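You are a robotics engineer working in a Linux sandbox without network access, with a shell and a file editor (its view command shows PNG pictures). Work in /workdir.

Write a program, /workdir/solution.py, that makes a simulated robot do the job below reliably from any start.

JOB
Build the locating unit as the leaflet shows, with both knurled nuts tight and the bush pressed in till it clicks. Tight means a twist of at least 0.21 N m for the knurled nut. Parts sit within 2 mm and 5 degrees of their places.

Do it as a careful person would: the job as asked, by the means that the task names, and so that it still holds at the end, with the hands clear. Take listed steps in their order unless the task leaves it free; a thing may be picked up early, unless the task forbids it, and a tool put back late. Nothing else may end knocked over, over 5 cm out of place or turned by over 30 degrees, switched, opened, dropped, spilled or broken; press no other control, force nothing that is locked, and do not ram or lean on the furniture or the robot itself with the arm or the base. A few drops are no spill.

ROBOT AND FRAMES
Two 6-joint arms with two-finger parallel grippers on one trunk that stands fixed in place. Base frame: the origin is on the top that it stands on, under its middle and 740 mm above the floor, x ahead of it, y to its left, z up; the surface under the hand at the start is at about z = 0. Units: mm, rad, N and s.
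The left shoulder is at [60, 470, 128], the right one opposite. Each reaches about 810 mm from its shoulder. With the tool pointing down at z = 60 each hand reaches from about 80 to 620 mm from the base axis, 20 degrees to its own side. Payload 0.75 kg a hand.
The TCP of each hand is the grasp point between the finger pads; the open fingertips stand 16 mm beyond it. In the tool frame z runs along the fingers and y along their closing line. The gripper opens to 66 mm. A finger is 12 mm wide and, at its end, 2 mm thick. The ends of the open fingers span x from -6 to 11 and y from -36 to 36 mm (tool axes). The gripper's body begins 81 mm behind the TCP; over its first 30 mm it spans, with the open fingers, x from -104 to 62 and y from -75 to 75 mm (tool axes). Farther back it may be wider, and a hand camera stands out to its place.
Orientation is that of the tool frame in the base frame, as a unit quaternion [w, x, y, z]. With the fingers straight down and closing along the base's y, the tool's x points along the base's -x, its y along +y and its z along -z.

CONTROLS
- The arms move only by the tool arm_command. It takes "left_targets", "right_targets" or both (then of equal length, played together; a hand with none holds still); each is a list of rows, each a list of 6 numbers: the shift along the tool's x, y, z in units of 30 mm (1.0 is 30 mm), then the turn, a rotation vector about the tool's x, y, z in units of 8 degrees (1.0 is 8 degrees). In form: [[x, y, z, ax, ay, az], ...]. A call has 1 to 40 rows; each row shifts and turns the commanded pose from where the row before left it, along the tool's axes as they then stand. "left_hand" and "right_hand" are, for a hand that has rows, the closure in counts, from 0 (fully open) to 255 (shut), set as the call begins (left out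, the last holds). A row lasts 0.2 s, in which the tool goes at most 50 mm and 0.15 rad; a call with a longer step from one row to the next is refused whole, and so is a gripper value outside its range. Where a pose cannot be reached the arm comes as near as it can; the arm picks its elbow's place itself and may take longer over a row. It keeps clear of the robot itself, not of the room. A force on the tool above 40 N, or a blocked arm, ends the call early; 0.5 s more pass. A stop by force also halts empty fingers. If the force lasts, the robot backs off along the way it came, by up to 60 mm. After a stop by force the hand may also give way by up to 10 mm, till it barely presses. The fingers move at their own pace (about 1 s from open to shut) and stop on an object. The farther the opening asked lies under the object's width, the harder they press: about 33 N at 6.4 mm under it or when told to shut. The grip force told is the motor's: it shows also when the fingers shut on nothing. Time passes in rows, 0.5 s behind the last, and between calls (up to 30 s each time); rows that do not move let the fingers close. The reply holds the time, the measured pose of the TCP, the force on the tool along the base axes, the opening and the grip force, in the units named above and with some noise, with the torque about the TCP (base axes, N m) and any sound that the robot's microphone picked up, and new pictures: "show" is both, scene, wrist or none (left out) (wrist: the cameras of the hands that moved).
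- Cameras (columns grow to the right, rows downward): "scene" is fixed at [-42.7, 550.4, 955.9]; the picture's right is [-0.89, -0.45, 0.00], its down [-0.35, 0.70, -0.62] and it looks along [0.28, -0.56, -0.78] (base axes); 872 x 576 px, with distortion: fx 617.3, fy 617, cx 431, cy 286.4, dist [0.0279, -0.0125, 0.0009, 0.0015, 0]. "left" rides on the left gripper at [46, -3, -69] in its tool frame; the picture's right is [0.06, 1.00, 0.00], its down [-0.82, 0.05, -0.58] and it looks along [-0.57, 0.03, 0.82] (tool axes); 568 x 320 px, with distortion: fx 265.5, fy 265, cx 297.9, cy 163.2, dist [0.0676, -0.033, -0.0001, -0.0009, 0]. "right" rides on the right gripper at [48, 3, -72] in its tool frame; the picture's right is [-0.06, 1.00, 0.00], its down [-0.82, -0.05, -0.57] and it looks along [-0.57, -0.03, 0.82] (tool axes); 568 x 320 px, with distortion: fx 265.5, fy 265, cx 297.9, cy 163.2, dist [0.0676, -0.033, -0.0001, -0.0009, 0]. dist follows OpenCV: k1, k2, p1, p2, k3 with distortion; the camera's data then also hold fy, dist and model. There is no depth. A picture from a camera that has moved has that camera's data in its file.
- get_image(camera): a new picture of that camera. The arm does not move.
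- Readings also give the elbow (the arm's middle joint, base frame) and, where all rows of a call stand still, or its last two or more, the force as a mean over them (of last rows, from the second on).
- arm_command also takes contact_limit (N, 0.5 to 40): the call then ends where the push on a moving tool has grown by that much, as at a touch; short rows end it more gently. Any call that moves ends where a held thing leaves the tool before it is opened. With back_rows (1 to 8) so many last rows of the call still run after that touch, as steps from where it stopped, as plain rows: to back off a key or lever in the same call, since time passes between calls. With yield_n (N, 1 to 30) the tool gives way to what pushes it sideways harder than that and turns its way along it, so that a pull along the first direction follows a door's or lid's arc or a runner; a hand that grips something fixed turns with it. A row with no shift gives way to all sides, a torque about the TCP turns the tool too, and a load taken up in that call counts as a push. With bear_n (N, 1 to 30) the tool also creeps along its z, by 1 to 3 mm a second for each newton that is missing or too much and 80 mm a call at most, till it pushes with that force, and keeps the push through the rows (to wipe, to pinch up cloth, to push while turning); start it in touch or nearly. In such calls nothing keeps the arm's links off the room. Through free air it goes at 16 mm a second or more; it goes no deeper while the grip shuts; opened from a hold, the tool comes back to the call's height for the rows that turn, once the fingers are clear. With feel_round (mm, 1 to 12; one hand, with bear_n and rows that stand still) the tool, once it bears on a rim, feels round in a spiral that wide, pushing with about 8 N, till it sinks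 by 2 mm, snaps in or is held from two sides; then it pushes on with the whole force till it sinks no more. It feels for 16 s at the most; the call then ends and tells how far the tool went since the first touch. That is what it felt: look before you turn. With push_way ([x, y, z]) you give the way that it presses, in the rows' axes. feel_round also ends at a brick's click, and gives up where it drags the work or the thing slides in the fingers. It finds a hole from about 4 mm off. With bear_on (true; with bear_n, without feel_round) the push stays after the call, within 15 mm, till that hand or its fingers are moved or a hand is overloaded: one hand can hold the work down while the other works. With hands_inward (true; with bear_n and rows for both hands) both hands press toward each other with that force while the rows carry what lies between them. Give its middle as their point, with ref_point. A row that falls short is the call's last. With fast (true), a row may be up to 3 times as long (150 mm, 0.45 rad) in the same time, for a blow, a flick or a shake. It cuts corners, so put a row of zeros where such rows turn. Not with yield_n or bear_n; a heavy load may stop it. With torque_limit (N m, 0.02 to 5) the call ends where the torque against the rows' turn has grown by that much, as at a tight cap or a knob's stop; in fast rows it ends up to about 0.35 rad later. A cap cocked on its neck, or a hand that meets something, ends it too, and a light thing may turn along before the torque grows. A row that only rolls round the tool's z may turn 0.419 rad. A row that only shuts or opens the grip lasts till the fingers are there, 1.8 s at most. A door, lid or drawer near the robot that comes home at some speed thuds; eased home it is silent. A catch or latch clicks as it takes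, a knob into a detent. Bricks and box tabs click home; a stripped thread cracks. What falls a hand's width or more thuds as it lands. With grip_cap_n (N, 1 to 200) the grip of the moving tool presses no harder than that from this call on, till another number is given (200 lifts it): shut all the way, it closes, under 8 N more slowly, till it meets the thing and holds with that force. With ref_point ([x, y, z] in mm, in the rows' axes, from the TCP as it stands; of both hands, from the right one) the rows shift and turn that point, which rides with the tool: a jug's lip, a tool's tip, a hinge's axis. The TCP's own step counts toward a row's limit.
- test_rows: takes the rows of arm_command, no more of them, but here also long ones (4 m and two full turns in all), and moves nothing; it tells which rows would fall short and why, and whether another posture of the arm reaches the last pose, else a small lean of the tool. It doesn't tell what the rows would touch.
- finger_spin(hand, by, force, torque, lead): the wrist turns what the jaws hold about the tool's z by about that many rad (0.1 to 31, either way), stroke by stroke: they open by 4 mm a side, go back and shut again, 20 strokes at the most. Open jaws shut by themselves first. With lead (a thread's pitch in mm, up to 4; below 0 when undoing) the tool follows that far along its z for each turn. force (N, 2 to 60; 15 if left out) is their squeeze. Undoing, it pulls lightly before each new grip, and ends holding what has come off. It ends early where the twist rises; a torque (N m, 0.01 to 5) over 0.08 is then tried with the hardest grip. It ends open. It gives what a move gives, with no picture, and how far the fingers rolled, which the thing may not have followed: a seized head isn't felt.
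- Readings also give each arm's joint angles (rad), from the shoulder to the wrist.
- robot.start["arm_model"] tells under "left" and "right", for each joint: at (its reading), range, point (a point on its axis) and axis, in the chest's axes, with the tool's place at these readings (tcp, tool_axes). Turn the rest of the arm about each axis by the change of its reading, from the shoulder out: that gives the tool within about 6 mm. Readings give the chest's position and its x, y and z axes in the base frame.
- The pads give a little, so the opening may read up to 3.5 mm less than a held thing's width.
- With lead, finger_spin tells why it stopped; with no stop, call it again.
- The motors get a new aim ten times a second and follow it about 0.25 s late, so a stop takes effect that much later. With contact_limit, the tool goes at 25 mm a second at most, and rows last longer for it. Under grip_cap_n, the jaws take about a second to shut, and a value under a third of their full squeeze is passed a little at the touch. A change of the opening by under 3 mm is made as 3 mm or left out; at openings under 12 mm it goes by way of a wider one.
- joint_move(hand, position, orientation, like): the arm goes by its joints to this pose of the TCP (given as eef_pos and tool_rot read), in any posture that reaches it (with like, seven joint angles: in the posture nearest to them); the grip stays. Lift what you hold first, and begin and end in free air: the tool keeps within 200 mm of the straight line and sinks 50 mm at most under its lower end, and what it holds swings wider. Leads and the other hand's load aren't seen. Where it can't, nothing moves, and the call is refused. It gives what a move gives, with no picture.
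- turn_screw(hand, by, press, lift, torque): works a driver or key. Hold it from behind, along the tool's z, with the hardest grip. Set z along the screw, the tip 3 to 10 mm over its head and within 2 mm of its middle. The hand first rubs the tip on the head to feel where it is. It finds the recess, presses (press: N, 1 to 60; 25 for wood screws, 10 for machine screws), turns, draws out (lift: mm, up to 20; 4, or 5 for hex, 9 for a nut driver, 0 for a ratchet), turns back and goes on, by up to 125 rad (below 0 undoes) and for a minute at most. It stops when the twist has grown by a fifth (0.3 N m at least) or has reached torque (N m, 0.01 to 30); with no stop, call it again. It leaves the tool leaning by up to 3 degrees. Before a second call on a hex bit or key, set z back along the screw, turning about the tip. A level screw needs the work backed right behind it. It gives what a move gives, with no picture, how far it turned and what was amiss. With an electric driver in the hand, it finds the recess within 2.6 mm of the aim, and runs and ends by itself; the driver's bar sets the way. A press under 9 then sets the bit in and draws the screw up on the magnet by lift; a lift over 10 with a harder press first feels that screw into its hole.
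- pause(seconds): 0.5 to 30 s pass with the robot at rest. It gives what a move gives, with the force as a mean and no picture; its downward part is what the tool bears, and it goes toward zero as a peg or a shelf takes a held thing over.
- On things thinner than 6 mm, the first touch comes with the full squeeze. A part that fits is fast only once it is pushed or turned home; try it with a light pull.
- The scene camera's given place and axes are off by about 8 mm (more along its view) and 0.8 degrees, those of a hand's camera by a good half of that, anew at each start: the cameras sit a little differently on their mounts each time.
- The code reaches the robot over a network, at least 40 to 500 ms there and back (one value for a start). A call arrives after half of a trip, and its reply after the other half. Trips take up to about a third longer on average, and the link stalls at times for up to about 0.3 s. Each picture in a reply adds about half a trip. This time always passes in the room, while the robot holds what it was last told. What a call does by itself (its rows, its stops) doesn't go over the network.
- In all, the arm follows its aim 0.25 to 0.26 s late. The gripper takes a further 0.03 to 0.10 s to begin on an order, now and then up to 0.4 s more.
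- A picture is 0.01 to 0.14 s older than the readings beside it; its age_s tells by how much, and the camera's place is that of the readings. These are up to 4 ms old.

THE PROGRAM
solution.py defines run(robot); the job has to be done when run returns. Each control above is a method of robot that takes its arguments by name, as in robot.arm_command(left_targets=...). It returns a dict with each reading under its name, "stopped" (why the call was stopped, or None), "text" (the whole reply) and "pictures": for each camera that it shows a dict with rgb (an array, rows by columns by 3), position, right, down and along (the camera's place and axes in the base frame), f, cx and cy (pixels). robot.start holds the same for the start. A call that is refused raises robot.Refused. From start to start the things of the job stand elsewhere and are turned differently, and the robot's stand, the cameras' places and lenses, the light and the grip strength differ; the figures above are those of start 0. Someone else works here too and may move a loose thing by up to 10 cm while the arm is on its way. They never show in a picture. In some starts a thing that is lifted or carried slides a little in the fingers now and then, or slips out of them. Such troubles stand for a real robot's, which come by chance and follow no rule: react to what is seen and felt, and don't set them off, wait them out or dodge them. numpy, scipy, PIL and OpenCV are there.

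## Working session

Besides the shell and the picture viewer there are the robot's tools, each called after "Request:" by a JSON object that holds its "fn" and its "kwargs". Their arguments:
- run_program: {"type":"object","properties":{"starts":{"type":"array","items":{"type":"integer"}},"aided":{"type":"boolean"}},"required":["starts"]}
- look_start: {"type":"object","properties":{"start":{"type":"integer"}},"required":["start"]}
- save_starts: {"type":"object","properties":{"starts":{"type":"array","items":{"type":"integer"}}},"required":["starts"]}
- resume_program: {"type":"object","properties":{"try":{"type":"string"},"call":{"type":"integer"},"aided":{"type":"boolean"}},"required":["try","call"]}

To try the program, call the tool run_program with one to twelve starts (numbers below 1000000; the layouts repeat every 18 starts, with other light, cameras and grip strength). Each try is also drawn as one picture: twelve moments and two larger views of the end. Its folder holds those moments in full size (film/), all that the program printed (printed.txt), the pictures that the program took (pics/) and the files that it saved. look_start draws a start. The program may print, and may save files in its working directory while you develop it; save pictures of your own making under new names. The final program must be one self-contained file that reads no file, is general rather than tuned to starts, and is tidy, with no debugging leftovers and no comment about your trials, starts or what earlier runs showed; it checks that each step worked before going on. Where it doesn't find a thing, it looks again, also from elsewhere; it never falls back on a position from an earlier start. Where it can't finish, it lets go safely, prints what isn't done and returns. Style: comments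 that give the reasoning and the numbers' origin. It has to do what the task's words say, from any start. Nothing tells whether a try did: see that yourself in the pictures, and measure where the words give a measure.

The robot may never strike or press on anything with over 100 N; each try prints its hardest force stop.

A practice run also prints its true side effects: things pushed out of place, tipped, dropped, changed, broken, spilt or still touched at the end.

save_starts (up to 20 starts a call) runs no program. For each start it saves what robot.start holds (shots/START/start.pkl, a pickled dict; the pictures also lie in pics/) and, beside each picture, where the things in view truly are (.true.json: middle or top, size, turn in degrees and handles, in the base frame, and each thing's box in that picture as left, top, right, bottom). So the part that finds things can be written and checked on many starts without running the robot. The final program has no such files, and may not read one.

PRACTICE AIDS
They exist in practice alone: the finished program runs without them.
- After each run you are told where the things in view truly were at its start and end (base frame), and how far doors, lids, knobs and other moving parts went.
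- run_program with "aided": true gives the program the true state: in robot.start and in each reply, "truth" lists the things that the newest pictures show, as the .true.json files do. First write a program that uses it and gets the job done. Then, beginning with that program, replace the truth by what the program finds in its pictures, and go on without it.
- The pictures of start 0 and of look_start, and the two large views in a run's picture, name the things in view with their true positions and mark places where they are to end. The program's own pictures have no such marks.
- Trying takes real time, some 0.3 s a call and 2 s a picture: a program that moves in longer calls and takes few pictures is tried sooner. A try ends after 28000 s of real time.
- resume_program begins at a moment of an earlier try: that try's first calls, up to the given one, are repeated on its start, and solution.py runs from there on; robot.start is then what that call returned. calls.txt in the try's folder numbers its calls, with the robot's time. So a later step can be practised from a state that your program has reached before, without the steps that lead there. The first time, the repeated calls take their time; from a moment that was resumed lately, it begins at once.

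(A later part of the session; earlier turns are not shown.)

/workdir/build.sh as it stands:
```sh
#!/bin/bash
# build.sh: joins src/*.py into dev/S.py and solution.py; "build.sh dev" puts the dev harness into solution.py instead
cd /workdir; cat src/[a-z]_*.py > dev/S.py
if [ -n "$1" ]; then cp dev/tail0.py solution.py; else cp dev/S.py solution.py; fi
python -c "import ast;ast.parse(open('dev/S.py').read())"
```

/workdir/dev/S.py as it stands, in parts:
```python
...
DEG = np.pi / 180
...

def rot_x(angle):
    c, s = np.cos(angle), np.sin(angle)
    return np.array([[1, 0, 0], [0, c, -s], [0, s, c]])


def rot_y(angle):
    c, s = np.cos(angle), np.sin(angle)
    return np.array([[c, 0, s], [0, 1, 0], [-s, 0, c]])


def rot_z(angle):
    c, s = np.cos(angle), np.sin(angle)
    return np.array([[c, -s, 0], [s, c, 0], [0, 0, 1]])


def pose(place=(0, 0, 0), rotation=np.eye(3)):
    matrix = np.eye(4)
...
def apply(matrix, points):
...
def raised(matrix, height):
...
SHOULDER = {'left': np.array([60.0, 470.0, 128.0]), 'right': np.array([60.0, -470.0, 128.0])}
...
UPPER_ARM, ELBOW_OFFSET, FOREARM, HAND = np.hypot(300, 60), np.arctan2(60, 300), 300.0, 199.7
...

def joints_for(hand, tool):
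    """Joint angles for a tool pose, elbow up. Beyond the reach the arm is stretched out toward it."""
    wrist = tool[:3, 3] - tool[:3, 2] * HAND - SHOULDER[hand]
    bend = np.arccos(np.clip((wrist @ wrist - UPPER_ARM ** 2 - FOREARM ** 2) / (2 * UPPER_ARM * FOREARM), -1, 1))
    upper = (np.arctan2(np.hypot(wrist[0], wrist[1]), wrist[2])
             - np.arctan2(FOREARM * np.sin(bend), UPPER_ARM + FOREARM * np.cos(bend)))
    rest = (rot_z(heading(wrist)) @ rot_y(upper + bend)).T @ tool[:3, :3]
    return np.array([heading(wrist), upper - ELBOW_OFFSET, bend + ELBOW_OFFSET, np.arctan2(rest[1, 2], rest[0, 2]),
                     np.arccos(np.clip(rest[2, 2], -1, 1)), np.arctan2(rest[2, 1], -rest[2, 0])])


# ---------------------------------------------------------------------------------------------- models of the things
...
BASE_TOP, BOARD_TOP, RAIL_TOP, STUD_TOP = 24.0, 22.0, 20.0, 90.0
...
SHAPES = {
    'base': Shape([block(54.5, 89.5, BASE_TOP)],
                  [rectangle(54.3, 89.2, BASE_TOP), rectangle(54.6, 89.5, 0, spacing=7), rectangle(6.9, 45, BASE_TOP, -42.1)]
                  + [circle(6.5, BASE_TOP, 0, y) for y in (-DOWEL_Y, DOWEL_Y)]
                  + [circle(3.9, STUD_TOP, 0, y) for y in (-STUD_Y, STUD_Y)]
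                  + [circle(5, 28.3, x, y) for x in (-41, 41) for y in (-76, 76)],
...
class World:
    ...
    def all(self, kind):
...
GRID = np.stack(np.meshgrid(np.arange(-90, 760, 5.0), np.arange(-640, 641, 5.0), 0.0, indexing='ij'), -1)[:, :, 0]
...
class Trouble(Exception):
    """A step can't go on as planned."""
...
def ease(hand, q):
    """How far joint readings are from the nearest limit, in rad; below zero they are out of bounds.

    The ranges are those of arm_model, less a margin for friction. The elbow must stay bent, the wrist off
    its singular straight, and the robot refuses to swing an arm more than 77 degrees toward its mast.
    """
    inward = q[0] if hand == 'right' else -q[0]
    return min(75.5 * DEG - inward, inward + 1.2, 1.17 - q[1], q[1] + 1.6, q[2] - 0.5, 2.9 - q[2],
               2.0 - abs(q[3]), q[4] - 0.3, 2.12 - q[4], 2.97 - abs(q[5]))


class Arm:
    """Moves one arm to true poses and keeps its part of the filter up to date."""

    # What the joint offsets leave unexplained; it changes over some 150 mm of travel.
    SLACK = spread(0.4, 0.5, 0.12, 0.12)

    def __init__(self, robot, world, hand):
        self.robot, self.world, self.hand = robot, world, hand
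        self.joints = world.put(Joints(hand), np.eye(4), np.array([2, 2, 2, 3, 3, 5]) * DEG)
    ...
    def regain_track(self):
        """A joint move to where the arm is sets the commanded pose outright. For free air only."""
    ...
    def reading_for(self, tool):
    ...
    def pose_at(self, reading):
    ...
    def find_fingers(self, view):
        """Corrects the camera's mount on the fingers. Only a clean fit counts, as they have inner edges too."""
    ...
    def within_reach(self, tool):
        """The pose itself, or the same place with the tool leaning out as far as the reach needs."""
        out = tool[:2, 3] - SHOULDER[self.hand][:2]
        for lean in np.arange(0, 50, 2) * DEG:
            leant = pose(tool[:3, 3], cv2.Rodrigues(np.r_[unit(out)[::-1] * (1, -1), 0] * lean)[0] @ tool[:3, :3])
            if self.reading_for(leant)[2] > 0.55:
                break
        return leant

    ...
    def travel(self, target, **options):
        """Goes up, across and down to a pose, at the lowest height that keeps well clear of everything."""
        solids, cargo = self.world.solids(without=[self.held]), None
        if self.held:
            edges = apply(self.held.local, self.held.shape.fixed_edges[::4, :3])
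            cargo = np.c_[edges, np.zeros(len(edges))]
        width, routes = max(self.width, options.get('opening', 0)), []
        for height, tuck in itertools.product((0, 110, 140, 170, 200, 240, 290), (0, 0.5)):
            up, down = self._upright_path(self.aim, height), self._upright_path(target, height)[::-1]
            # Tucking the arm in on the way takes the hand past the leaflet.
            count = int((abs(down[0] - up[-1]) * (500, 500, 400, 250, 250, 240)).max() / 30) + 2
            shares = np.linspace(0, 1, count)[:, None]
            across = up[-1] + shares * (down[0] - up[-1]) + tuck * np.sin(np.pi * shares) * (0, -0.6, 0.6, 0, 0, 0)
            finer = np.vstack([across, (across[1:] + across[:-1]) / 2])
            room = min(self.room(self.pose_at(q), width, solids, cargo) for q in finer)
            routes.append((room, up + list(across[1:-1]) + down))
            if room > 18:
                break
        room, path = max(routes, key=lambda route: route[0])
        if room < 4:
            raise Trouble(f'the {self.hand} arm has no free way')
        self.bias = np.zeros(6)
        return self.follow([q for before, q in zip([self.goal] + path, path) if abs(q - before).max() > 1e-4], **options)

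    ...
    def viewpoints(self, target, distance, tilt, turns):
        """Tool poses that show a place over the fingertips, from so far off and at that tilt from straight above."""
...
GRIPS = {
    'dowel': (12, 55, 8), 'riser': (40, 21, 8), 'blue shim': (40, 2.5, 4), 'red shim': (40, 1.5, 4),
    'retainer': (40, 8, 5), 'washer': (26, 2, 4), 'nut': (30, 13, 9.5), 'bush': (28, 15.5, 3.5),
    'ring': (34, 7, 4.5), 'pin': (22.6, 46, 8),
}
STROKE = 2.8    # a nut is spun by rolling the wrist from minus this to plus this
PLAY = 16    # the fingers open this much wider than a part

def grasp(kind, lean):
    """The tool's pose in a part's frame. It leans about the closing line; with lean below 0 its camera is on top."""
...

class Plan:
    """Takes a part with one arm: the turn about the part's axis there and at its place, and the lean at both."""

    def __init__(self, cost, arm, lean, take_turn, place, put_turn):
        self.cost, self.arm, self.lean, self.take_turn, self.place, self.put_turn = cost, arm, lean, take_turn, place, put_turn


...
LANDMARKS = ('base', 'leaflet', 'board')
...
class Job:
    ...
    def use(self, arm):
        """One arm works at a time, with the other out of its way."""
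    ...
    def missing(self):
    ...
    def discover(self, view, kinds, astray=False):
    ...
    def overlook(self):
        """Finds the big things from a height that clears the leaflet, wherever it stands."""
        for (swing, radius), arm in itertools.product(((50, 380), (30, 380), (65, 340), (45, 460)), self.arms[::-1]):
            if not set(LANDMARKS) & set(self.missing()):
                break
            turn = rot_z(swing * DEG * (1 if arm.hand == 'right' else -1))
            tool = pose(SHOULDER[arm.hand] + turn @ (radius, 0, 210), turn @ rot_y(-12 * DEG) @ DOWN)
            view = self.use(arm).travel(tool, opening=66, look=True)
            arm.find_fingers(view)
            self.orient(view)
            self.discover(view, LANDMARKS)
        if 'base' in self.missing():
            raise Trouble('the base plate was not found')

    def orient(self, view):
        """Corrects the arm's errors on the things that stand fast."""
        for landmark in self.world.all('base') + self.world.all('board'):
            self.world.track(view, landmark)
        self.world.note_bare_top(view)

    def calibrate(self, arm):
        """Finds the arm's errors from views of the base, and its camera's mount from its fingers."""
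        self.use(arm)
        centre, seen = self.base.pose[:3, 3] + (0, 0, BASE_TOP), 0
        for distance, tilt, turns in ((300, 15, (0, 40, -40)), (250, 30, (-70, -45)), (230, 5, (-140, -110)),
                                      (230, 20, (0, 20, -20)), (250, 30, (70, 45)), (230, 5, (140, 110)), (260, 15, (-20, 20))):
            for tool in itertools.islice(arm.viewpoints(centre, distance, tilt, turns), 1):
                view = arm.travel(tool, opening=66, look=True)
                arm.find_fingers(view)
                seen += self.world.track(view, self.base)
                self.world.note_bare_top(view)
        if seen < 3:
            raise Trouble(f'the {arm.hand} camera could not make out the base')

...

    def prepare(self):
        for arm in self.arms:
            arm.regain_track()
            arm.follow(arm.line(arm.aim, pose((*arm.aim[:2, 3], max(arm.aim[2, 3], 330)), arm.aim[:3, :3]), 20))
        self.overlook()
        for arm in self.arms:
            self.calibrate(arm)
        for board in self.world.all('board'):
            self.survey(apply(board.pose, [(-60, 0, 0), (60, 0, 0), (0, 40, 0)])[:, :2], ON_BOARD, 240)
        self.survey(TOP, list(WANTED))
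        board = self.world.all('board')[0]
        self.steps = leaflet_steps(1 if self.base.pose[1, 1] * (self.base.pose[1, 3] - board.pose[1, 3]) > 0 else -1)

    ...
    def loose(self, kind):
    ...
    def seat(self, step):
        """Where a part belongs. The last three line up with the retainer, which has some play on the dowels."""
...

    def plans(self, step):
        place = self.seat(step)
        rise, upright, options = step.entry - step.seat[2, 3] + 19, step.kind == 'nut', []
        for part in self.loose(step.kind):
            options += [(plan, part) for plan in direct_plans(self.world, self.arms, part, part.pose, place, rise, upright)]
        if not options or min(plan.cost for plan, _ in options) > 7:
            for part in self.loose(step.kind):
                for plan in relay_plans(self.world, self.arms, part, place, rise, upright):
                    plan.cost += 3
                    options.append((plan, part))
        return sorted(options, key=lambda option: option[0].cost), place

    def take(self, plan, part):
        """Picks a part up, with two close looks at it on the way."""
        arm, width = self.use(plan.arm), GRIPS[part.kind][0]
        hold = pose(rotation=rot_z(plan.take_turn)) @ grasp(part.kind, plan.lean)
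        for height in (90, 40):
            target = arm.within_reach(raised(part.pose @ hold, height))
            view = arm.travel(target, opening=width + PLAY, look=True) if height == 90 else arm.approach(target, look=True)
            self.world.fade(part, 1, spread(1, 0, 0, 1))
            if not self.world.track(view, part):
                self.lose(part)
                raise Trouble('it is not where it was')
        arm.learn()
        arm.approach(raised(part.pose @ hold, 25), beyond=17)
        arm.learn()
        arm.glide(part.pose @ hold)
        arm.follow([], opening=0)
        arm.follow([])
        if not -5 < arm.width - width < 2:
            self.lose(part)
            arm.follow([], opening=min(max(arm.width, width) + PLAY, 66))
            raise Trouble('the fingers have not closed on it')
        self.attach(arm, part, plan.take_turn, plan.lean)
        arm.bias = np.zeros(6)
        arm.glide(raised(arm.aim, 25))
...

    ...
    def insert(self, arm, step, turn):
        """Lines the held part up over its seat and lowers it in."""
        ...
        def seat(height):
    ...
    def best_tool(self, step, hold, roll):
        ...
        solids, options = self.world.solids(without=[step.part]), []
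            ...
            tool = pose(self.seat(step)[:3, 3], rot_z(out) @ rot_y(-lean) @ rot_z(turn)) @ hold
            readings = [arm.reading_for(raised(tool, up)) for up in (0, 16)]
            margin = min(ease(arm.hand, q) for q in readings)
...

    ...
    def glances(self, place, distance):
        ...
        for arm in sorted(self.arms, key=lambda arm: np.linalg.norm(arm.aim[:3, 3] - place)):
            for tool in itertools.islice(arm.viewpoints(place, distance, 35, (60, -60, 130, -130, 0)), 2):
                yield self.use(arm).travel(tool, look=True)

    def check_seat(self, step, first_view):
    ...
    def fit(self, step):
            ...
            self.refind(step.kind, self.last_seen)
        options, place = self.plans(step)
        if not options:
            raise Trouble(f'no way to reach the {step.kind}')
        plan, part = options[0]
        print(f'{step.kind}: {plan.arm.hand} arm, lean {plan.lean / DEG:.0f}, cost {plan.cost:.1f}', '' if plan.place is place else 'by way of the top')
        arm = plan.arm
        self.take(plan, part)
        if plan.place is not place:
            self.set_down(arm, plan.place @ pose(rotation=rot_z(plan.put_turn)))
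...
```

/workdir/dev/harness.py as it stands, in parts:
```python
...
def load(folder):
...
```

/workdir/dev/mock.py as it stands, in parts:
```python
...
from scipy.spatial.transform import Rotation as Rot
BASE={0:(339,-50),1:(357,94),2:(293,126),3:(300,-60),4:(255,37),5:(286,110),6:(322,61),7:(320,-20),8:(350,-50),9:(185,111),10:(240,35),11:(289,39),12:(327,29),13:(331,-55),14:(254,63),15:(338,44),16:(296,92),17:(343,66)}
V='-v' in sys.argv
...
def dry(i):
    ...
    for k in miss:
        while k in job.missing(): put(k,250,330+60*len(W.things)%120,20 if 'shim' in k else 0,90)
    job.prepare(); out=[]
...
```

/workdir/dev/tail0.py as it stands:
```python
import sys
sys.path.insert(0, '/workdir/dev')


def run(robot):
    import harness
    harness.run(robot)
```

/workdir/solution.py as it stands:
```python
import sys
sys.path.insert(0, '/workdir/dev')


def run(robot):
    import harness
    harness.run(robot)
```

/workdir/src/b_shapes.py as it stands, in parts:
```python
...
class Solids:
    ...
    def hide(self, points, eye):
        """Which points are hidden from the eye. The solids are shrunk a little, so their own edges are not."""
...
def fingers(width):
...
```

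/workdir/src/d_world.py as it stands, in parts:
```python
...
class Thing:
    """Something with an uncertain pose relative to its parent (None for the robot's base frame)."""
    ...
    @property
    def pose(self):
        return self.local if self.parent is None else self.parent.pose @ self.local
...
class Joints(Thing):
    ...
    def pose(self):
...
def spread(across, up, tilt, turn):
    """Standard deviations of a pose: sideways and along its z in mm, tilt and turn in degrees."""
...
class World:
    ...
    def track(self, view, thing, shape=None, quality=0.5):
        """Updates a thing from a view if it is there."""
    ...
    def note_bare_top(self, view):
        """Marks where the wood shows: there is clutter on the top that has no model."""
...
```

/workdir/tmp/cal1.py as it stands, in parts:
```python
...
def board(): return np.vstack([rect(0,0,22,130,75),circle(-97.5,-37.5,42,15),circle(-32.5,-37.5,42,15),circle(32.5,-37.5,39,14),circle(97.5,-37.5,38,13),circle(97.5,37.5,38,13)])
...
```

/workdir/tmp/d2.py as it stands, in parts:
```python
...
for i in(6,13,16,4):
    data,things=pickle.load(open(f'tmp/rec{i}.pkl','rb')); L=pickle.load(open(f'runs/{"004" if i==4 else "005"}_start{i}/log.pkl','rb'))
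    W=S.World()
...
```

```bash
cd /workdir && export OMP_NUM_THREADS=1 OPENBLAS_NUM_THREADS=1; time (python dev/mock.py 1 2 3 4 5 6 7 8 > tmp/m1.txt & python dev/mock.py 9 10 11 12 13 14 15 16 17 > tmp/m2.txt; wait); cat tmp/m1.txt tmp/m2.txt
```

```text
1 958s 336 calls  dow:L-25/2.2 dow:R-15/1.8 ris:L-40/4.9 blu:L0/0.5 red:L-35/3.7 ret:L0/0.1 was:R-5/8.8>L0/3.0(46s) was:R-10/3.4 nut:L-10/4.9>L0/0.2 nut:R0/4.5>L0/0.4 bus:R-25/4.0 rin:R-25/2.8 pin:L-15/2.4 [('prepare', 'right', 'ease -0.16', (0.9, 0.6, 0.3, 0.0, 2.2, 0.9)), ('prepare', 'right', 'ease -0.30', (0.9, 0.7, 0.2, 0.0, 2.3, 0.9))]
2 949s 333 calls  dow:L-10/1.8 dow:R-15/1.7 ris:L0/0.2 blu:L0/0.4 red:L0/0.5 ret:L-5/1.7 was:R-15/10.>L0/3.7(125s) was:R-10/3.4 nut:L-25/7.0>L0/0.2(7s) nut:R0/4.2>L0/0.4 bus:R-25/4.2 rin:R-20/3.1 pin:L0/0.0 []
3 739s 282 calls  dow:R0/0.0 dow:R0/0.3 ris:L-10/1.6 blu:L-10/1.7 red:L-10/1.7 ret:L-10/1.6 was:R0/1.7 was:R0/1.6 nut:R0/0.4 nut:R0/0.4 bus:R0/1.3 rin:R0/0.9 pin:R-35/4.1 [('prepare', 'left', 'ease -0.30', (-1.1, 0.7, 0.2, 0.0, 2.3, -1.1)), ('prepare', 'left', 'ease -0.08', (-1.1, 0.7, 0.4, 0.0, 2.1, -1.1)), ('prepare', 'left', 'ease -0.30', (-1.1, 0.8, 0.2, 0.0, 2.2, -1.1))]
4 821s 297 calls  dow:R0/0.8 dow:R0/0.7 ris:L-10/2.4 blu:L0/0.8 red:L0/0.9 ret:L0/0.4 was:R-10/3.4 was:R0/2.0 nut:L-25/7.3>L0/0.3(7s) nut:R0/1.0 bus:R0/1.9 rin:L-20/3.7 pin:R0/0.7 [('prepare', 'left', 'ease -0.30', (-0.9, 0.6, 0.2, 0.0, 2.3, -0.9))]
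5 939s 332 calls  dow:R-25/2.4 dow:R-10/1.3 ris:L0/0.2 blu:L0/0.5 red:L0/0.6 ret:L0/0.2 was:R-25/9.8>L0/2.8(99s) was:R-5/2.9 nut:L-15/5.7>L0/0.1 nut:R-15/5.2>L0/0.2 bus:R-20/3.8 rin:L0/0.9 pin:R-25/2.4 []
6 864s 315 calls  dow:R-20/1.7 dow:R-5/0.7 ris:L0/0.1 blu:L0/0.5 red:L0/0.6 ret:R-15/2.4 was:R-5/9.3>L0/3.5(56s) was:R0/1.7 nut:L-15/5.9>L0/0.1(6s) nut:R0/0.5 bus:R-10/2.9 rin:R-10/1.7 pin:R-15/1.9 []
7 765s 285 calls  dow:R0/0.1 dow:R0/0.3 ris:L-5/0.8 blu:L0/0.8 red:L0/0.8 ret:L0/0.6 was:R-5/2.4 was:R0/1.6 nut:R0/1.1 nut:R0/0.4 bus:R0/1.3 rin:L-20/3.5 pin:R0/0.0 [('prepare', 'left', 'ease -0.30', (-1.0, 0.8, 0.2, 0.0, 2.2, -1.0)), ('prepare', 'left', 'ease -0.30', (-1.0, 0.7, 0.2, 0.0, 2.2, -1.0))]
8 752s 284 calls  dow:R0/0.1 dow:R0/0.2 ris:R0/1.2 blu:L-15/2.0 red:L-15/2.0 ret:L-15/1.9 was:R0/1.8 was:R0/1.6 nut:R0/0.6 nut:R0/0.4 bus:R0/1.3 rin:R0/0.3 pin:R0/0.0 []
9 Traceback (most recent call last):
  File "/workdir/dev/mock.py", line 71, in <module>
    try: dry(i)
         ~~~^^^
  File "/workdir/dev/mock.py", line 48, in dry
    job.prepare(); out=[]
    ~~~~~~~~~~~^^
  File "/workdir/dev/S.py", line 1215, in prepare
    self.calibrate(arm)
    ~~~~~~~~~~~~~~^^^^^
  File "/workdir/dev/S.py", line 1194, in calibrate
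    raise Trouble(f'the {arm.hand} camera could not make out the base')
S.Trouble: the right camera could not make out the base

10 783s 284 calls ['green shim'] dow:R0/0.7 dow:R0/0.8 ris:L-5/1.9 blu:L0/0.9 FAILED the red shim could not be fitted ['red shim: no way to reach the red shim'] ret:L0/0.5 was:R-5/3.1 was:R0/2.3 nut:R-20/6.0>L0/0.4(6s) nut:R0/1.5 bus:R0/2.4 rin:L-45/7.5(7s) pin:R0/0.6 [('prepare', 'left', 'ease -0.30', (-0.9, 0.7, 0.2, -0.0, 2.2, -0.9)), ('prepare', 'left', 'ease -0.15', (-0.9, 0.7, 0.4, -0.0, 2.1, -0.9)), ('prepare', 'left', 'ease -0.30', (-0.9, 0.7, 0.2, -0.0, 2.3, -0.9))]
11 829s 301 calls ['green shim'] dow:R-10/1.2 dow:R0/0.5 ris:L0/0.2 blu:L0/0.5 red:L-10/1.6 ret:L-15/2.8 was:R-10/3.7 was:R0/1.8 nut:L-35/7.5>L0/0.2(13s) nut:R0/0.5 bus:R0/1.9 rin:L0/0.1 pin:R-5/1.0 [('prepare', 'left', 'ease -0.30', (-1.1, 0.8, 0.2, 0.0, 2.2, -1.1)), ('prepare', 'left', 'ease -0.30', (-1.1, 0.7, 0.2, 0.0, 2.3, -1.1)), ('prepare', 'left', 'ease -0.30', (-1.1, 0.7, 0.2, 0.0, 2.2, -1.1))]
12 820s 298 calls  dow:R-10/1.0 dow:R0/0.3 ris:L-5/1.5 blu:L0/0.5 red:L0/0.6 ret:L-5/1.5 was:R15/4.6 was:R0/1.6 nut:L-25/6.8>L0/0.1(7s) nut:R0/0.4 bus:R-5/2.0 rin:R5/0.9 pin:R-10/1.0 [('bush', 'right', 'ease -0.04', (1.1, 0.9, 0.5, -0.0, 1.8, -0.0)), ('prepare', 'left', 'ease -0.07', (-0.9, 0.6, 0.4, 0.0, 2.1, -0.9)), ('prepare', 'left', 'ease -0.30', (-0.9, 0.7, 0.2, 0.0, 2.3, -0.9))]
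13 709s 267 calls  dow:R0/0.0 dow:R0/0.3 FAILED the riser could not be fitted ['riser: no way to reach the riser'] blu:L-10/1.4 red:L-10/1.9 ret:L-10/1.6 was:R0/1.6 was:R0/1.6 nut:R0/0.4 nut:R0/0.4 bus:R0/1.3 rin:R0/0.0 pin:R0/0.3 []
14 812s 296 calls  dow:R-10/1.5 dow:R0/0.8 ris:L0/0.4 blu:L0/0.7 red:L0/0.8 ret:L0/0.4 was:R15/4.7 was:R0/2.1 nut:L-30/6.7>L0/0.2(6s) nut:R0/0.8 bus:R0/2.5 rin:R-5/2.3 pin:L-10/1.9 [('bush', 'right', 'ease -0.07', (1.2, 0.9, 0.4, -0.0, 1.8, -0.0)), ('bush', 'right', 'ease -0.04', (1.2, 0.9, 0.5, -0.0, 1.8, -0.0))]
15 888s 318 calls  dow:R-15/1.4 dow:R0/0.5 ris:L0/0.6 blu:L0/0.5 red:L0/0.6 ret:L0/0.1 was:R0/8.4>L0/3.3(36s) was:R0/1.6 nut:R0/4.9>L0/0.6(7s) nut:R0/0.4 bus:R-10/2.5 rin:R-25/3.3 pin:L-5/1.5 [('prepare', 'left', 'ease -0.30', (-0.9, 0.7, 0.2, -0.0, 2.3, -0.9))]
16 958s 333 calls  dow:L-20/1.9 dow:R-10/1.2 ris:L0/0.4 blu:L0/0.5 red:L0/0.5 ret:L0/1.8 was:R-20/11.>L0/3.6(66s) was:R-5/2.4 nut:L-5/4.7>L0/0.1 nut:R-15/5.2>L0/0.2 bus:R-15/3.3 rin:R-15/2.1 pin:L0/0.6 [('prepare', 'right', 'ease -0.30', (0.9, 0.7, 0.2, 0.0, 2.3, 0.9)), ('prepare', 'right', 'ease -0.06', (0.9, 0.6, 0.4, 0.0, 2.2, 0.9))]
17 846s 314 calls  dow:R-20/2.0 dow:R-10/1.0 ris:L0/0.1 blu:L0/0.4 red:L0/0.5 ret:L0/0.1 was:R0/8.4>L0/3.3(55s) was:R5/2.4 nut:R0/4.9>L0/0.7(11s) nut:R0/1.2 bus:R-15/3.2 rin:L0/1.0 pin:L-15/2.4 [('prepare', 'left', 'ease -0.30', (-0.9, 0.7, 0.2, -0.0, 2.3, -0.9)), ('prepare', 'left', 'ease -0.05', (-0.9, 0.6, 0.4, -0.0, 2.2, -0.9))]
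real	6m59.761s
user	13m19.322s
sys	0m0.272s
```

```bash
cd /workdir && export OMP_NUM_THREADS=1 OPENBLAS_NUM_THREADS=1; python - <<'E'
import sys,pickle; sys.path.insert(0,'dev'); from ed import *
import numpy as np
for i in (4,6,13,16):
    d,th=pickle.load(open(f'tmp/rec{i}.pkl','rb')); print(i,[(k,M[:2,3].round().tolist()) for k,M in th if k in('base','riser','leaflet')])
cut('a',"def rot_x(","def pose(",'''def rot_y(angle):
    c, s = np.cos(angle), np.sin(angle)
    return np.stack([c, 0 * c, s, 0 * c, 1 + 0 * c, 0 * c, -s, 0 * c, c], -1).reshape(np.shape(c) + (3, 3))


def rot_z(angle):
    c, s = np.cos(angle), np.sin(angle)
    return np.stack([c, -s, 0 * c, s, c, 0 * c, 0 * c, 0 * c, 1 + 0 * c], -1).reshape(np.shape(c) + (3, 3))


''')
cut('a',"def joints_for(",None,'''def joints_for(hand, tool):
    """Joint angles for a tool pose or an array of them, elbow up. Beyond the reach the arm is stretched out toward it."""
    x, y, z = np.moveaxis(tool[..., :3, 3] - tool[..., :3, 2] * HAND - SHOULDER[hand], -1, 0)
    bend = np.arccos(np.clip((x * x + y * y + z * z - UPPER_ARM ** 2 - FOREARM ** 2) / (2 * UPPER_ARM * FOREARM), -1, 1))
    upper = np.arctan2(np.hypot(x, y), z) - np.arctan2(FOREARM * np.sin(bend), UPPER_ARM + FOREARM * np.cos(bend))
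    rest = (rot_z(np.arctan2(y, x)) @ rot_y(upper + bend)).swapaxes(-1, -2) @ tool[..., :3, :3]
    return np.stack([np.arctan2(y, x), upper - ELBOW_OFFSET, bend + ELBOW_OFFSET, np.arctan2(rest[..., 1, 2], rest[..., 0, 2]),
                     np.arccos(np.clip(rest[..., 2, 2], -1, 1)), np.arctan2(rest[..., 2, 1], -rest[..., 2, 0])], -1)


''')
cut('e',"    inward = q[0] if","class Arm:",'''    waist = (-75.5 * DEG, 1.2) if hand == 'left' else (-1.2, 75.5 * DEG)
    low, high = np.array([waist, (-1.6, 1.17), (0.5, 2.9), (-2.0, 2.0), (0.3, 2.12), (-2.97, 2.97)]).T
    return np.minimum(q - low, high - q).min(-1)


''')
sub('e',"""            if self.reading_for(leant)[2] > 0.55:
""","""            reading = self.reading_for(leant)
            if reading[2] > 0.55 and reading[4] < 2.1:
""")
sub('e',"""            room = min(self.room(self.pose_at(q), width, solids, cargo) for q in finer)
            routes.append((room, up + list(across[1:-1]) + down))
            if room > 18:
                break
        room, path = max(routes, key=lambda route: route[0])
""","""            path = up + list(across[1:-1]) + down
            if ease(self.hand, np.array(path)).min() > min(ease(self.hand, self.goal), 0) - 0.03:
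                routes.append((min(self.room(self.pose_at(q), width, solids, cargo) for q in finer), path))
                if routes[-1][0] > 18:
                    break
        room, path = max(routes, key=lambda route: route[0], default=(0, None))
""")
cut('f',"class Plan:",None,'''class Holds:
    """The ways in which an arm can hold a part at a pose and lift it by rise: a table of costs by lean and turn.

    The fingers need so much room when the part is raised by clear. With a roll, the wrist should be near it.
    """

    def __init__(self, arm, kind, where, solids, rise, clear=5, least_room=3, roll=None):
        self.arm, self.kind, self.where, self.solids = arm, kind, where, solids
        self.rise, self.clear, self.least_room = rise, clear, least_room
        self.turns = np.arange(0, 2 * np.pi, SHAPES[kind].period or 10 * DEG)
        turned = where @ np.array([pose(rotation=rot_z(turn)) for turn in self.turns])
        self.tools = turned @ np.array([grasp(kind, lean) for lean in LEANS])[:, None]
        readings = np.array([arm.reading_for(raised(self.tools, up)) for up in (0, rise)])
        margin, tilt = ease(arm.hand, readings).min(0), np.arccos(np.clip(-self.tools[..., 2, 2], -1, 1)) / DEG
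        # Leaning with the camera low gives a flat view, which tells least about where things are.
        costs = tilt / np.where(self.tools[..., 2, 0] < 0, 15, 30) + 4 * np.maximum(0, 0.25 - margin) + 0.5 * abs(readings[0, ..., 3])
        costs += 0.1 * abs(readings[0, ..., 5]) if roll is None else abs(readings[0, ..., 5] - roll) + np.where(LEANS, np.inf, 0)[:, None]
        self.costs = np.where((margin > 0) & (abs(self.tools[..., 2, 1]) < 0.12) & (tilt < 66), costs, np.inf)
        self.bounds, self.known = self.costs.min(1), {}

    def best(self, index):
        """(cost, turn) of the best hold at one lean, now with the room around the hand and the camera's view."""
        if index not in self.known:
            rims = SHAPES[self.kind].fixed_edges[:, :3]
            foot, best = apply(raised(self.where, self.rise - 15), rims[rims[:, 2] < rims[:, 2].min() + 1]), (np.inf, None)
            for k in np.argsort(self.costs[index]):
                cost, tool = self.costs[index, k], self.tools[index, k]
                if cost >= best[0]:
                    break
                room = self.arm.room(raised(tool, self.clear), GRIPS[self.kind][0] + PLAY, self.solids)
                if room > self.least_room:
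                    # The part's foot should be in sight as it enters or leaves its seat.
                    hidden = self.solids.hide(foot, apply(raised(tool, self.rise - 15), self.arm.camera.local[:3, 3]))
                    best = min(best, (cost + max(0, 10 - room) / 4 + 2 * hidden.mean(), self.turns[k]))
            self.known[index] = best
        return self.known[index]


class Plan:
    """Carries a part to a place in one grasp: the lean, and the turn about the part's axis at both ends."""

    def __init__(self, cost, part, place, arm, lean, take_turn, put_turn):
        self.cost, self.part, self.place, self.arm = cost, part, place, arm
        self.lean, self.take_turn, self.put_turn = lean, take_turn, put_turn


def carry(part, takes, puts, limit=np.inf):
    """The cheapest plan under a limit, given each arm's holds at the start and at the place; or None."""
    best = None
    for take, put in zip(takes, puts):
        for index in np.argsort(take.bounds + put.bounds):
            if take.bounds[index] + put.bounds[index] >= limit:
                break
            cost = put.best(index)[0]
            if cost + take.bounds[index] < limit and cost + take.best(index)[0] < limit:
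                limit = cost + take.best(index)[0]
                best = Plan(limit, part, put.where, take.arm, LEANS[index], take.best(index)[1], put.best(index)[1])
    return best


def free_spots(world, part, near):
    """Places on the bare top with room for a part and the fingers around it, the nearest and roomiest first."""
    spots = GRID[::5, ::5].reshape(-1, 3)
    bare = 5 * cv2.distanceTransform(cv2.medianBlur(world.bare.astype(np.uint8), 3), cv2.DIST_L2, 3)[::5, ::5].ravel()
    free = np.minimum(world.solids(without=[part]).distance(spots + (0, 0, 5)), bare + 8) - part.shape.radius
    order = np.argsort(np.linalg.norm(spots - near, axis=1) - 2 * np.minimum(free, 60))
    return spots[order][free[order] > 28]


def plan_for(world, arms, part, place, depth):
    """The best way to a seat that lies so deep under its entry. It may lead to a spot where a hand takes it on."""
    kind, solids = part.kind, world.solids(without=[part])
    takes = [Holds(arm, kind, part.pose, solids, 45) for arm in arms]
    puts = [Holds(arm, kind, place, solids, depth + 19, np.clip(depth - 5, 5, 9), 2, -STROKE if kind == 'nut' else None) for arm in arms]
    best = carry(part, takes, puts)
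    for spot in free_spots(world, part, place[:3, 3])[:80]:
        limit = best.cost - RELAY if best else np.inf
        if limit < 1:
            break
        halts = [Holds(arm, kind, pose(spot, place[:3, :3]), solids, 45) for arm in arms]
        onward = carry(part, halts, puts, limit)
        first = onward and carry(part, takes, halts, limit - onward.cost)
        if first:
            first.cost += onward.cost + RELAY
            best = first
    return best


''')
sub('f',"PLAY = 16 ","LEANS = np.arange(-65, 66, 5) * DEG\nRELAY = 4.5    # setting a part down on the way costs as much as leaning by 35 degrees at both ends\nPLAY = 16 ")
cut('g',"    def plans(self","    def take(",'')
sub('g',"""        options, place = self.plans(step)
        if not options:
            raise Trouble(f'no way to reach the {step.kind}')
        plan, part = options[0]
""","""        place = self.seat(step)
        plans = [plan_for(self.world, self.arms, part, place, step.entry - step.seat[2, 3]) for part in self.loose(step.kind)]
        if not any(plans):
            raise Trouble('no hand can reach it')
        plan = min(filter(None, plans), key=lambda plan: plan.cost)
""")
sub('g',"        arm = plan.arm\n        self.take(plan, part)\n","        arm, part = plan.arm, plan.part\n        self.take(plan)\n")
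sub('g',"def take(self, plan, part):","def take(self, plan):")
sub('g',"        arm, width = self.use(plan.arm), GRIPS[part.kind][0]\n","        arm, part, width = self.use(plan.arm), plan.part, GRIPS[plan.part.kind][0]\n")
sub('g',"for up in (0, 16)]","for up in (0, 26)]")
cut('g',"    def calibrate(","    def prepare(",'''    def view_from(self, arm, tools):
        """A view from the first of these poses that the arm can get to; or None."""
        for tool in itertools.islice(tools, 3):
            try:
                return self.use(arm).travel(tool, opening=66, look=True)
            except Trouble:
                arm.regain_track()
        return None

    def calibrate(self, arm):
        """Finds the arm's errors from views of the base, or else of the board, and its camera's mount from its fingers."""
        seen = 0
        for landmark in self.world.all('base') + self.world.all('board'):
            for distance, tilt, turns in ((300, 15, (0, 40, -40)), (250, 30, (-70, -45)), (230, 5, (-140, -110)), (230, 20, (0, 20, -20)),
                                          (250, 30, (70, 45)), (230, 5, (140, 110)), (260, 15, (-20, 20))):
                view = self.view_from(arm, arm.viewpoints(landmark.pose[:3, 3] + (0, 0, BASE_TOP), distance, tilt, turns))
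                if view:
                    arm.find_fingers(view)
                    seen += self.orient(view)
            if seen >= 4:
                return
        print(f'The {arm.hand} camera has seen little of the base and the board.')

    def survey(self, places, kinds, distance=300, astray=False):
        """Looks at places from above until nothing of these kinds is missing."""
        for place in places:
            if not set(kinds) & set(self.missing()):
                return
            for arm in sorted(self.arms, key=lambda arm: np.linalg.norm(SHOULDER[arm.hand][:2] - place)):
                view = self.view_from(arm, arm.viewpoints(np.r_[place, 20], distance, 20, (0, 30, -30, 60, -60, 100, -100)))
                if view:
                    self.orient(view)
                    self.discover(view, kinds, astray)
                    break

''')
cut('g',"    def orient(self","    def view_from(",'''    def orient(self, view):
        """Corrects the arm's errors on the things that stand fast. Tells whether it saw one."""
        found = [self.world.track(view, landmark) for landmark in self.world.all('base') + self.world.all('board')]
        self.world.note_bare_top(view)
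        return any(found)

''')
sub('g',"""            view = self.use(arm).travel(tool, opening=66, look=True)
            arm.find_fingers(view)
            self.orient(view)
            self.discover(view, LANDMARKS)
""","""            view = self.view_from(arm, [tool])
            if view:
                arm.find_fingers(view)
                self.orient(view)
                self.discover(view, LANDMARKS)
""")
sub('g',"""            for tool in itertools.islice(arm.viewpoints(place, distance, 35, (60, -60, 130, -130, 0)), 2):
                yield self.use(arm).travel(tool, look=True)
""","""            for turns in ((60, 100, 20), (-60, -100, -20)):
                yield from filter(None, [self.view_from(arm, arm.viewpoints(place, distance, 35, turns))])
""")
E
sed -i 's/13:(331,-55)/13:(345,-50)/' dev/mock.py; python - <<'E'
import sys; sys.path.insert(0,'/workdir/dev'); from ed import *
sub('/workdir/dev/mock.py',"put(k,250,330+60*len(W.things)%120,20 if 'shim' in k else 0,90)","W.put(S.Thing(k),S.pose((W.all('red shim')[0].pose[:3,3]+W.all('blue shim')[0].pose[:3,3])/2,W.all('red shim')[0].pose[:3,:3]),S.spread(1,1,.1,.1))")
E
./build.sh dev;  time (python dev/mock.py 0 1 2 3 4 5 6 7 8 > tmp/m1.txt & python dev/mock.py 9 10 11 12 13 14 15 16 17 > tmp/m2.txt; wait); cat tmp/m1.txt tmp/m2.txt
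```

```text
4 [('base', [242.0, 49.0]), ('leaflet', [524.0, 98.0]), ('riser', [127.0, 181.0])]
6 [('base', [339.0, 50.0]), ('leaflet', [612.0, 2.0]), ('riser', [413.0, 298.0])]
13 [('base', [340.0, -51.0]), ('riser', [253.0, -112.0])]
16 [('base', [291.0, 99.0]), ('leaflet', [551.0, 64.0]), ('riser', [177.0, 230.0])]
0 737s 283 calls  dow:R0/0.0 dow:R0/0.2 ris:R0/1.0 blu:L-10/1.3 red:L-10/1.3 ret:L-10/1.7 was:R0/0.6 was:R0/0.6 nut:R0/0.4 nut:R0/0.4 bus:R0/0.6 rin:R0/0.8 pin:R0/0.0 []
1 912s 320 calls  dow:L-25/2.2 dow:R-15/1.8 ris:L-40/4.9 blu:L0/0.2 red:L-35/3.5 ret:L0/0.1 was:R-35/4.4 was:R-10/2.4 nut:R0/6.1>L0/0.6 nut:R0/6.0>L0/0.8 bus:R-25/3.4 rin:R-25/2.8 pin:L-15/2.4 [('prepare', 'right', 'ease -0.30', (0.9, 0.7, 0.2, 0.0, 2.3, 0.9)), ('prepare', 'right', 'ease -0.16', (0.9, 0.6, 0.3, 0.0, 2.2, 0.9))]
2 905s 317 calls  dow:L-10/1.8 dow:R-15/1.7 ris:L0/0.2 blu:L0/0.2 red:L0/0.2 ret:L-5/1.7 was:R-35/4.8 was:R-10/2.4 nut:R-10/8.0>L0/0.8(7s) nut:R-5/6.5>L0/0.2 bus:R-25/3.6 rin:R-20/3.1 pin:L0/0.0 []
3 739s 282 calls  dow:R0/0.0 dow:R0/0.2 ris:L-10/1.6 blu:L-10/1.3 red:L-10/1.3 ret:L-10/1.6 was:R0/0.7 was:R0/0.6 nut:R0/0.4 nut:R0/0.4 bus:R0/0.6 rin:R0/0.9 pin:R-35/4.1 [('prepare', 'left', 'ease -0.08', (-1.1, 0.7, 0.4, 0.0, 2.1, -1.1)), ('prepare', 'left', 'ease -0.30', (-1.1, 0.7, 0.2, 0.0, 2.3, -1.1)), ('prepare', 'left', 'ease -0.30', (-1.1, 0.7, 0.2, 0.0, 2.2, -1.1))]
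4 823s 297 calls  dow:R0/0.8 dow:R0/0.7 ris:L-10/2.4 blu:L0/0.5 red:L0/0.5 ret:L0/0.4 was:R-10/2.4 was:R0/1.0 nut:R0/5.2>L0/0.3 nut:R0/1.4 bus:R0/1.2 rin:L-20/3.7 pin:R0/0.7 [('prepare', 'left', 'ease -0.30', (-0.9, 0.6, 0.2, 0.0, 2.3, -0.9))]
5 887s 315 calls  dow:R-25/2.4 dow:R-10/1.3 ris:L0/0.2 blu:L0/0.2 red:L0/0.2 ret:L0/0.2 was:R-30/4.3 was:R-5/1.9 nut:R-15/6.6>L0/0.1 nut:R0/5.4>L0/0.5 bus:R-20/3.2 rin:L0/0.9 pin:R-25/2.4 []
6 819s 300 calls  dow:R-20/1.7 dow:R-5/0.7 ris:L0/0.1 blu:L0/0.2 red:L0/0.2 ret:R-15/2.4 was:R-25/3.4 was:R0/0.7 nut:R0/6.4>L0/0.6 nut:R0/0.5 bus:R-10/2.2 rin:R-10/1.7 pin:R-15/1.9 []
7 763s 285 calls  dow:R0/0.1 dow:R0/0.2 ris:L-5/0.8 blu:L0/0.5 red:L0/0.5 ret:L0/0.6 was:R-5/1.4 was:R0/0.6 nut:R0/1.1 nut:R0/0.4 bus:R0/0.6 rin:L-20/3.5 pin:R0/0.0 [('prepare', 'left', 'ease -0.30', (-1.0, 0.8, 0.2, 0.0, 2.2, -1.0)), ('prepare', 'left', 'ease -0.30', (-1.0, 0.7, 0.2, 0.0, 2.2, -1.0))]
8 752s 284 calls  dow:R0/0.0 dow:R0/0.2 ris:R0/1.2 blu:L-15/1.6 red:L-15/1.7 ret:L-15/1.9 was:R0/0.8 was:R0/0.6 nut:R0/0.6 nut:R0/0.4 bus:R0/0.6 rin:R0/0.3 pin:R0/0.0 []
9 906s 317 calls  dow:L-10/2.0 dow:R-20/2.7 ris:L-25/3.8 blu:L0/0.8 red:L0/0.8 ret:L0/0.7 was:R-25/4.3 was:R-5/2.2 nut:R0/6.0>L0/0.5 nut:R0/6.4>L0/0.9 bus:R-10/3.0 rin:R-10/2.3 pin:R-45/5.3 [('prepare', 'right', 'ease -0.30', (1.0, 0.7, 0.2, -0.0, 2.2, 1.0)), ('prepare', 'right', 'ease -0.30', (1.0, 0.8, 0.2, -0.0, 2.2, 1.0)), ('prepare', 'right', 'ease -0.30', (1.0, 0.7, 0.2, -0.0, 2.3, 1.0))]
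10 814s 296 calls ['green shim'] dow:R0/0.7 dow:R0/0.8 ris:L-5/1.9 blu:L0/0.6 red:L0/0.6 ret:L0/0.5 was:R-5/2.1 was:R0/1.3 nut:R0/5.8>L0/0.4 nut:R0/1.5 bus:R0/1.7 rin:L-45/7.5 pin:R0/0.6 [('prepare', 'left', 'ease -0.30', (-0.9, 0.7, 0.2, -0.0, 2.3, -0.9)), ('prepare', 'left', 'ease -0.15', (-0.9, 0.7, 0.4, -0.0, 2.1, -0.9)), ('prepare', 'left', 'ease -0.30', (-0.9, 0.7, 0.2, -0.0, 2.2, -0.9))]
11 812s 299 calls ['green shim'] dow:R-10/1.2 dow:R0/0.5 ris:L0/0.2 blu:L0/0.2 red:L-10/1.1 ret:L-15/2.8 was:R-15/2.7 was:R0/0.8 nut:R-15/6.7>L0/0.2 nut:R0/0.5 bus:R0/1.2 rin:L0/0.1 pin:R-5/1.0 [('prepare', 'left', 'ease -0.30', (-1.1, 0.8, 0.2, 0.0, 2.2, -1.1)), ('prepare', 'left', 'ease -0.30', (-1.1, 0.7, 0.2, 0.0, 2.3, -1.1)), ('prepare', 'left', 'ease -0.30', (-1.1, 0.7, 0.2, 0.0, 2.2, -1.1))]
12 821s 298 calls  dow:R-10/1.0 dow:R0/0.3 ris:L-5/1.5 blu:L0/0.2 red:L0/0.2 ret:L-5/1.5 was:R-15/2.7 was:R0/0.6 nut:R0/6.3>L0/0.6 nut:R0/0.4 bus:R-5/1.3 rin:R5/0.9 pin:R-10/1.0 [('prepare', 'left', 'ease -0.30', (-0.9, 0.7, 0.2, 0.0, 2.3, -0.9)), ('prepare', 'left', 'ease -0.07', (-0.9, 0.6, 0.4, 0.0, 2.1, -0.9))]
13 749s 283 calls  dow:R0/0.0 dow:R0/0.2 ris:R-5/2.4 blu:L-15/1.5 red:L-10/1.7 ret:L-15/1.8 was:R0/0.7 was:R0/0.6 nut:R0/0.4 nut:R0/0.4 bus:R0/0.6 rin:R0/0.0 pin:R0/0.3 []
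14 810s 296 calls  dow:R-10/1.5 dow:R0/0.8 ris:L0/0.4 blu:L0/0.4 red:L0/0.4 ret:L0/0.4 was:R-15/3.0 was:R0/1.1 nut:R0/4.9>L0/0.2 nut:R0/0.8 bus:R0/1.8 rin:R-5/2.3 pin:L-10/1.9 []
15 841s 303 calls  dow:R-15/1.4 dow:R0/0.5 ris:L0/0.6 blu:L0/0.2 red:L0/0.2 ret:L0/0.1 was:R-20/3.3 was:R0/0.6 nut:R0/6.0>L0/0.5 nut:R0/0.4 bus:R-10/1.9 rin:R-25/3.3 pin:L-5/1.5 [('prepare', 'left', 'ease -0.30', (-0.9, 0.7, 0.2, -0.0, 2.3, -0.9))]
16 910s 317 calls  dow:L-20/1.9 dow:R-10/1.2 ris:L0/0.4 blu:L0/0.2 red:L0/0.2 ret:L0/1.8 was:R-30/4.1 was:R-5/1.5 nut:L-5/6.2>L0/0.1 nut:R-15/6.7>L0/0.2 bus:R-15/2.6 rin:R-15/2.1 pin:L0/0.6 [('prepare', 'right', 'ease -0.06', (0.9, 0.6, 0.4, 0.0, 2.2, 0.9)), ('prepare', 'right', 'ease -0.30', (0.9, 0.7, 0.2, 0.0, 2.3, 0.9))]
17 806s 299 calls  dow:R-20/2.0 dow:R-10/1.0 ris:L0/0.1 blu:L0/0.2 red:L0/0.2 ret:L0/0.1 was:R-25/3.7 was:R-5/1.4 nut:R0/6.1>L0/0.6 nut:R0/1.2 bus:R-15/2.6 rin:L0/1.0 pin:L-15/2.4 [('prepare', 'left', 'ease -0.30', (-0.9, 0.7, 0.2, -0.0, 2.3, -0.9)), ('prepare', 'left', 'ease -0.05', (-0.9, 0.6, 0.4, -0.0, 2.2, -0.9))]
real	1m8.492s
user	2m9.111s
sys	0m0.579s
```

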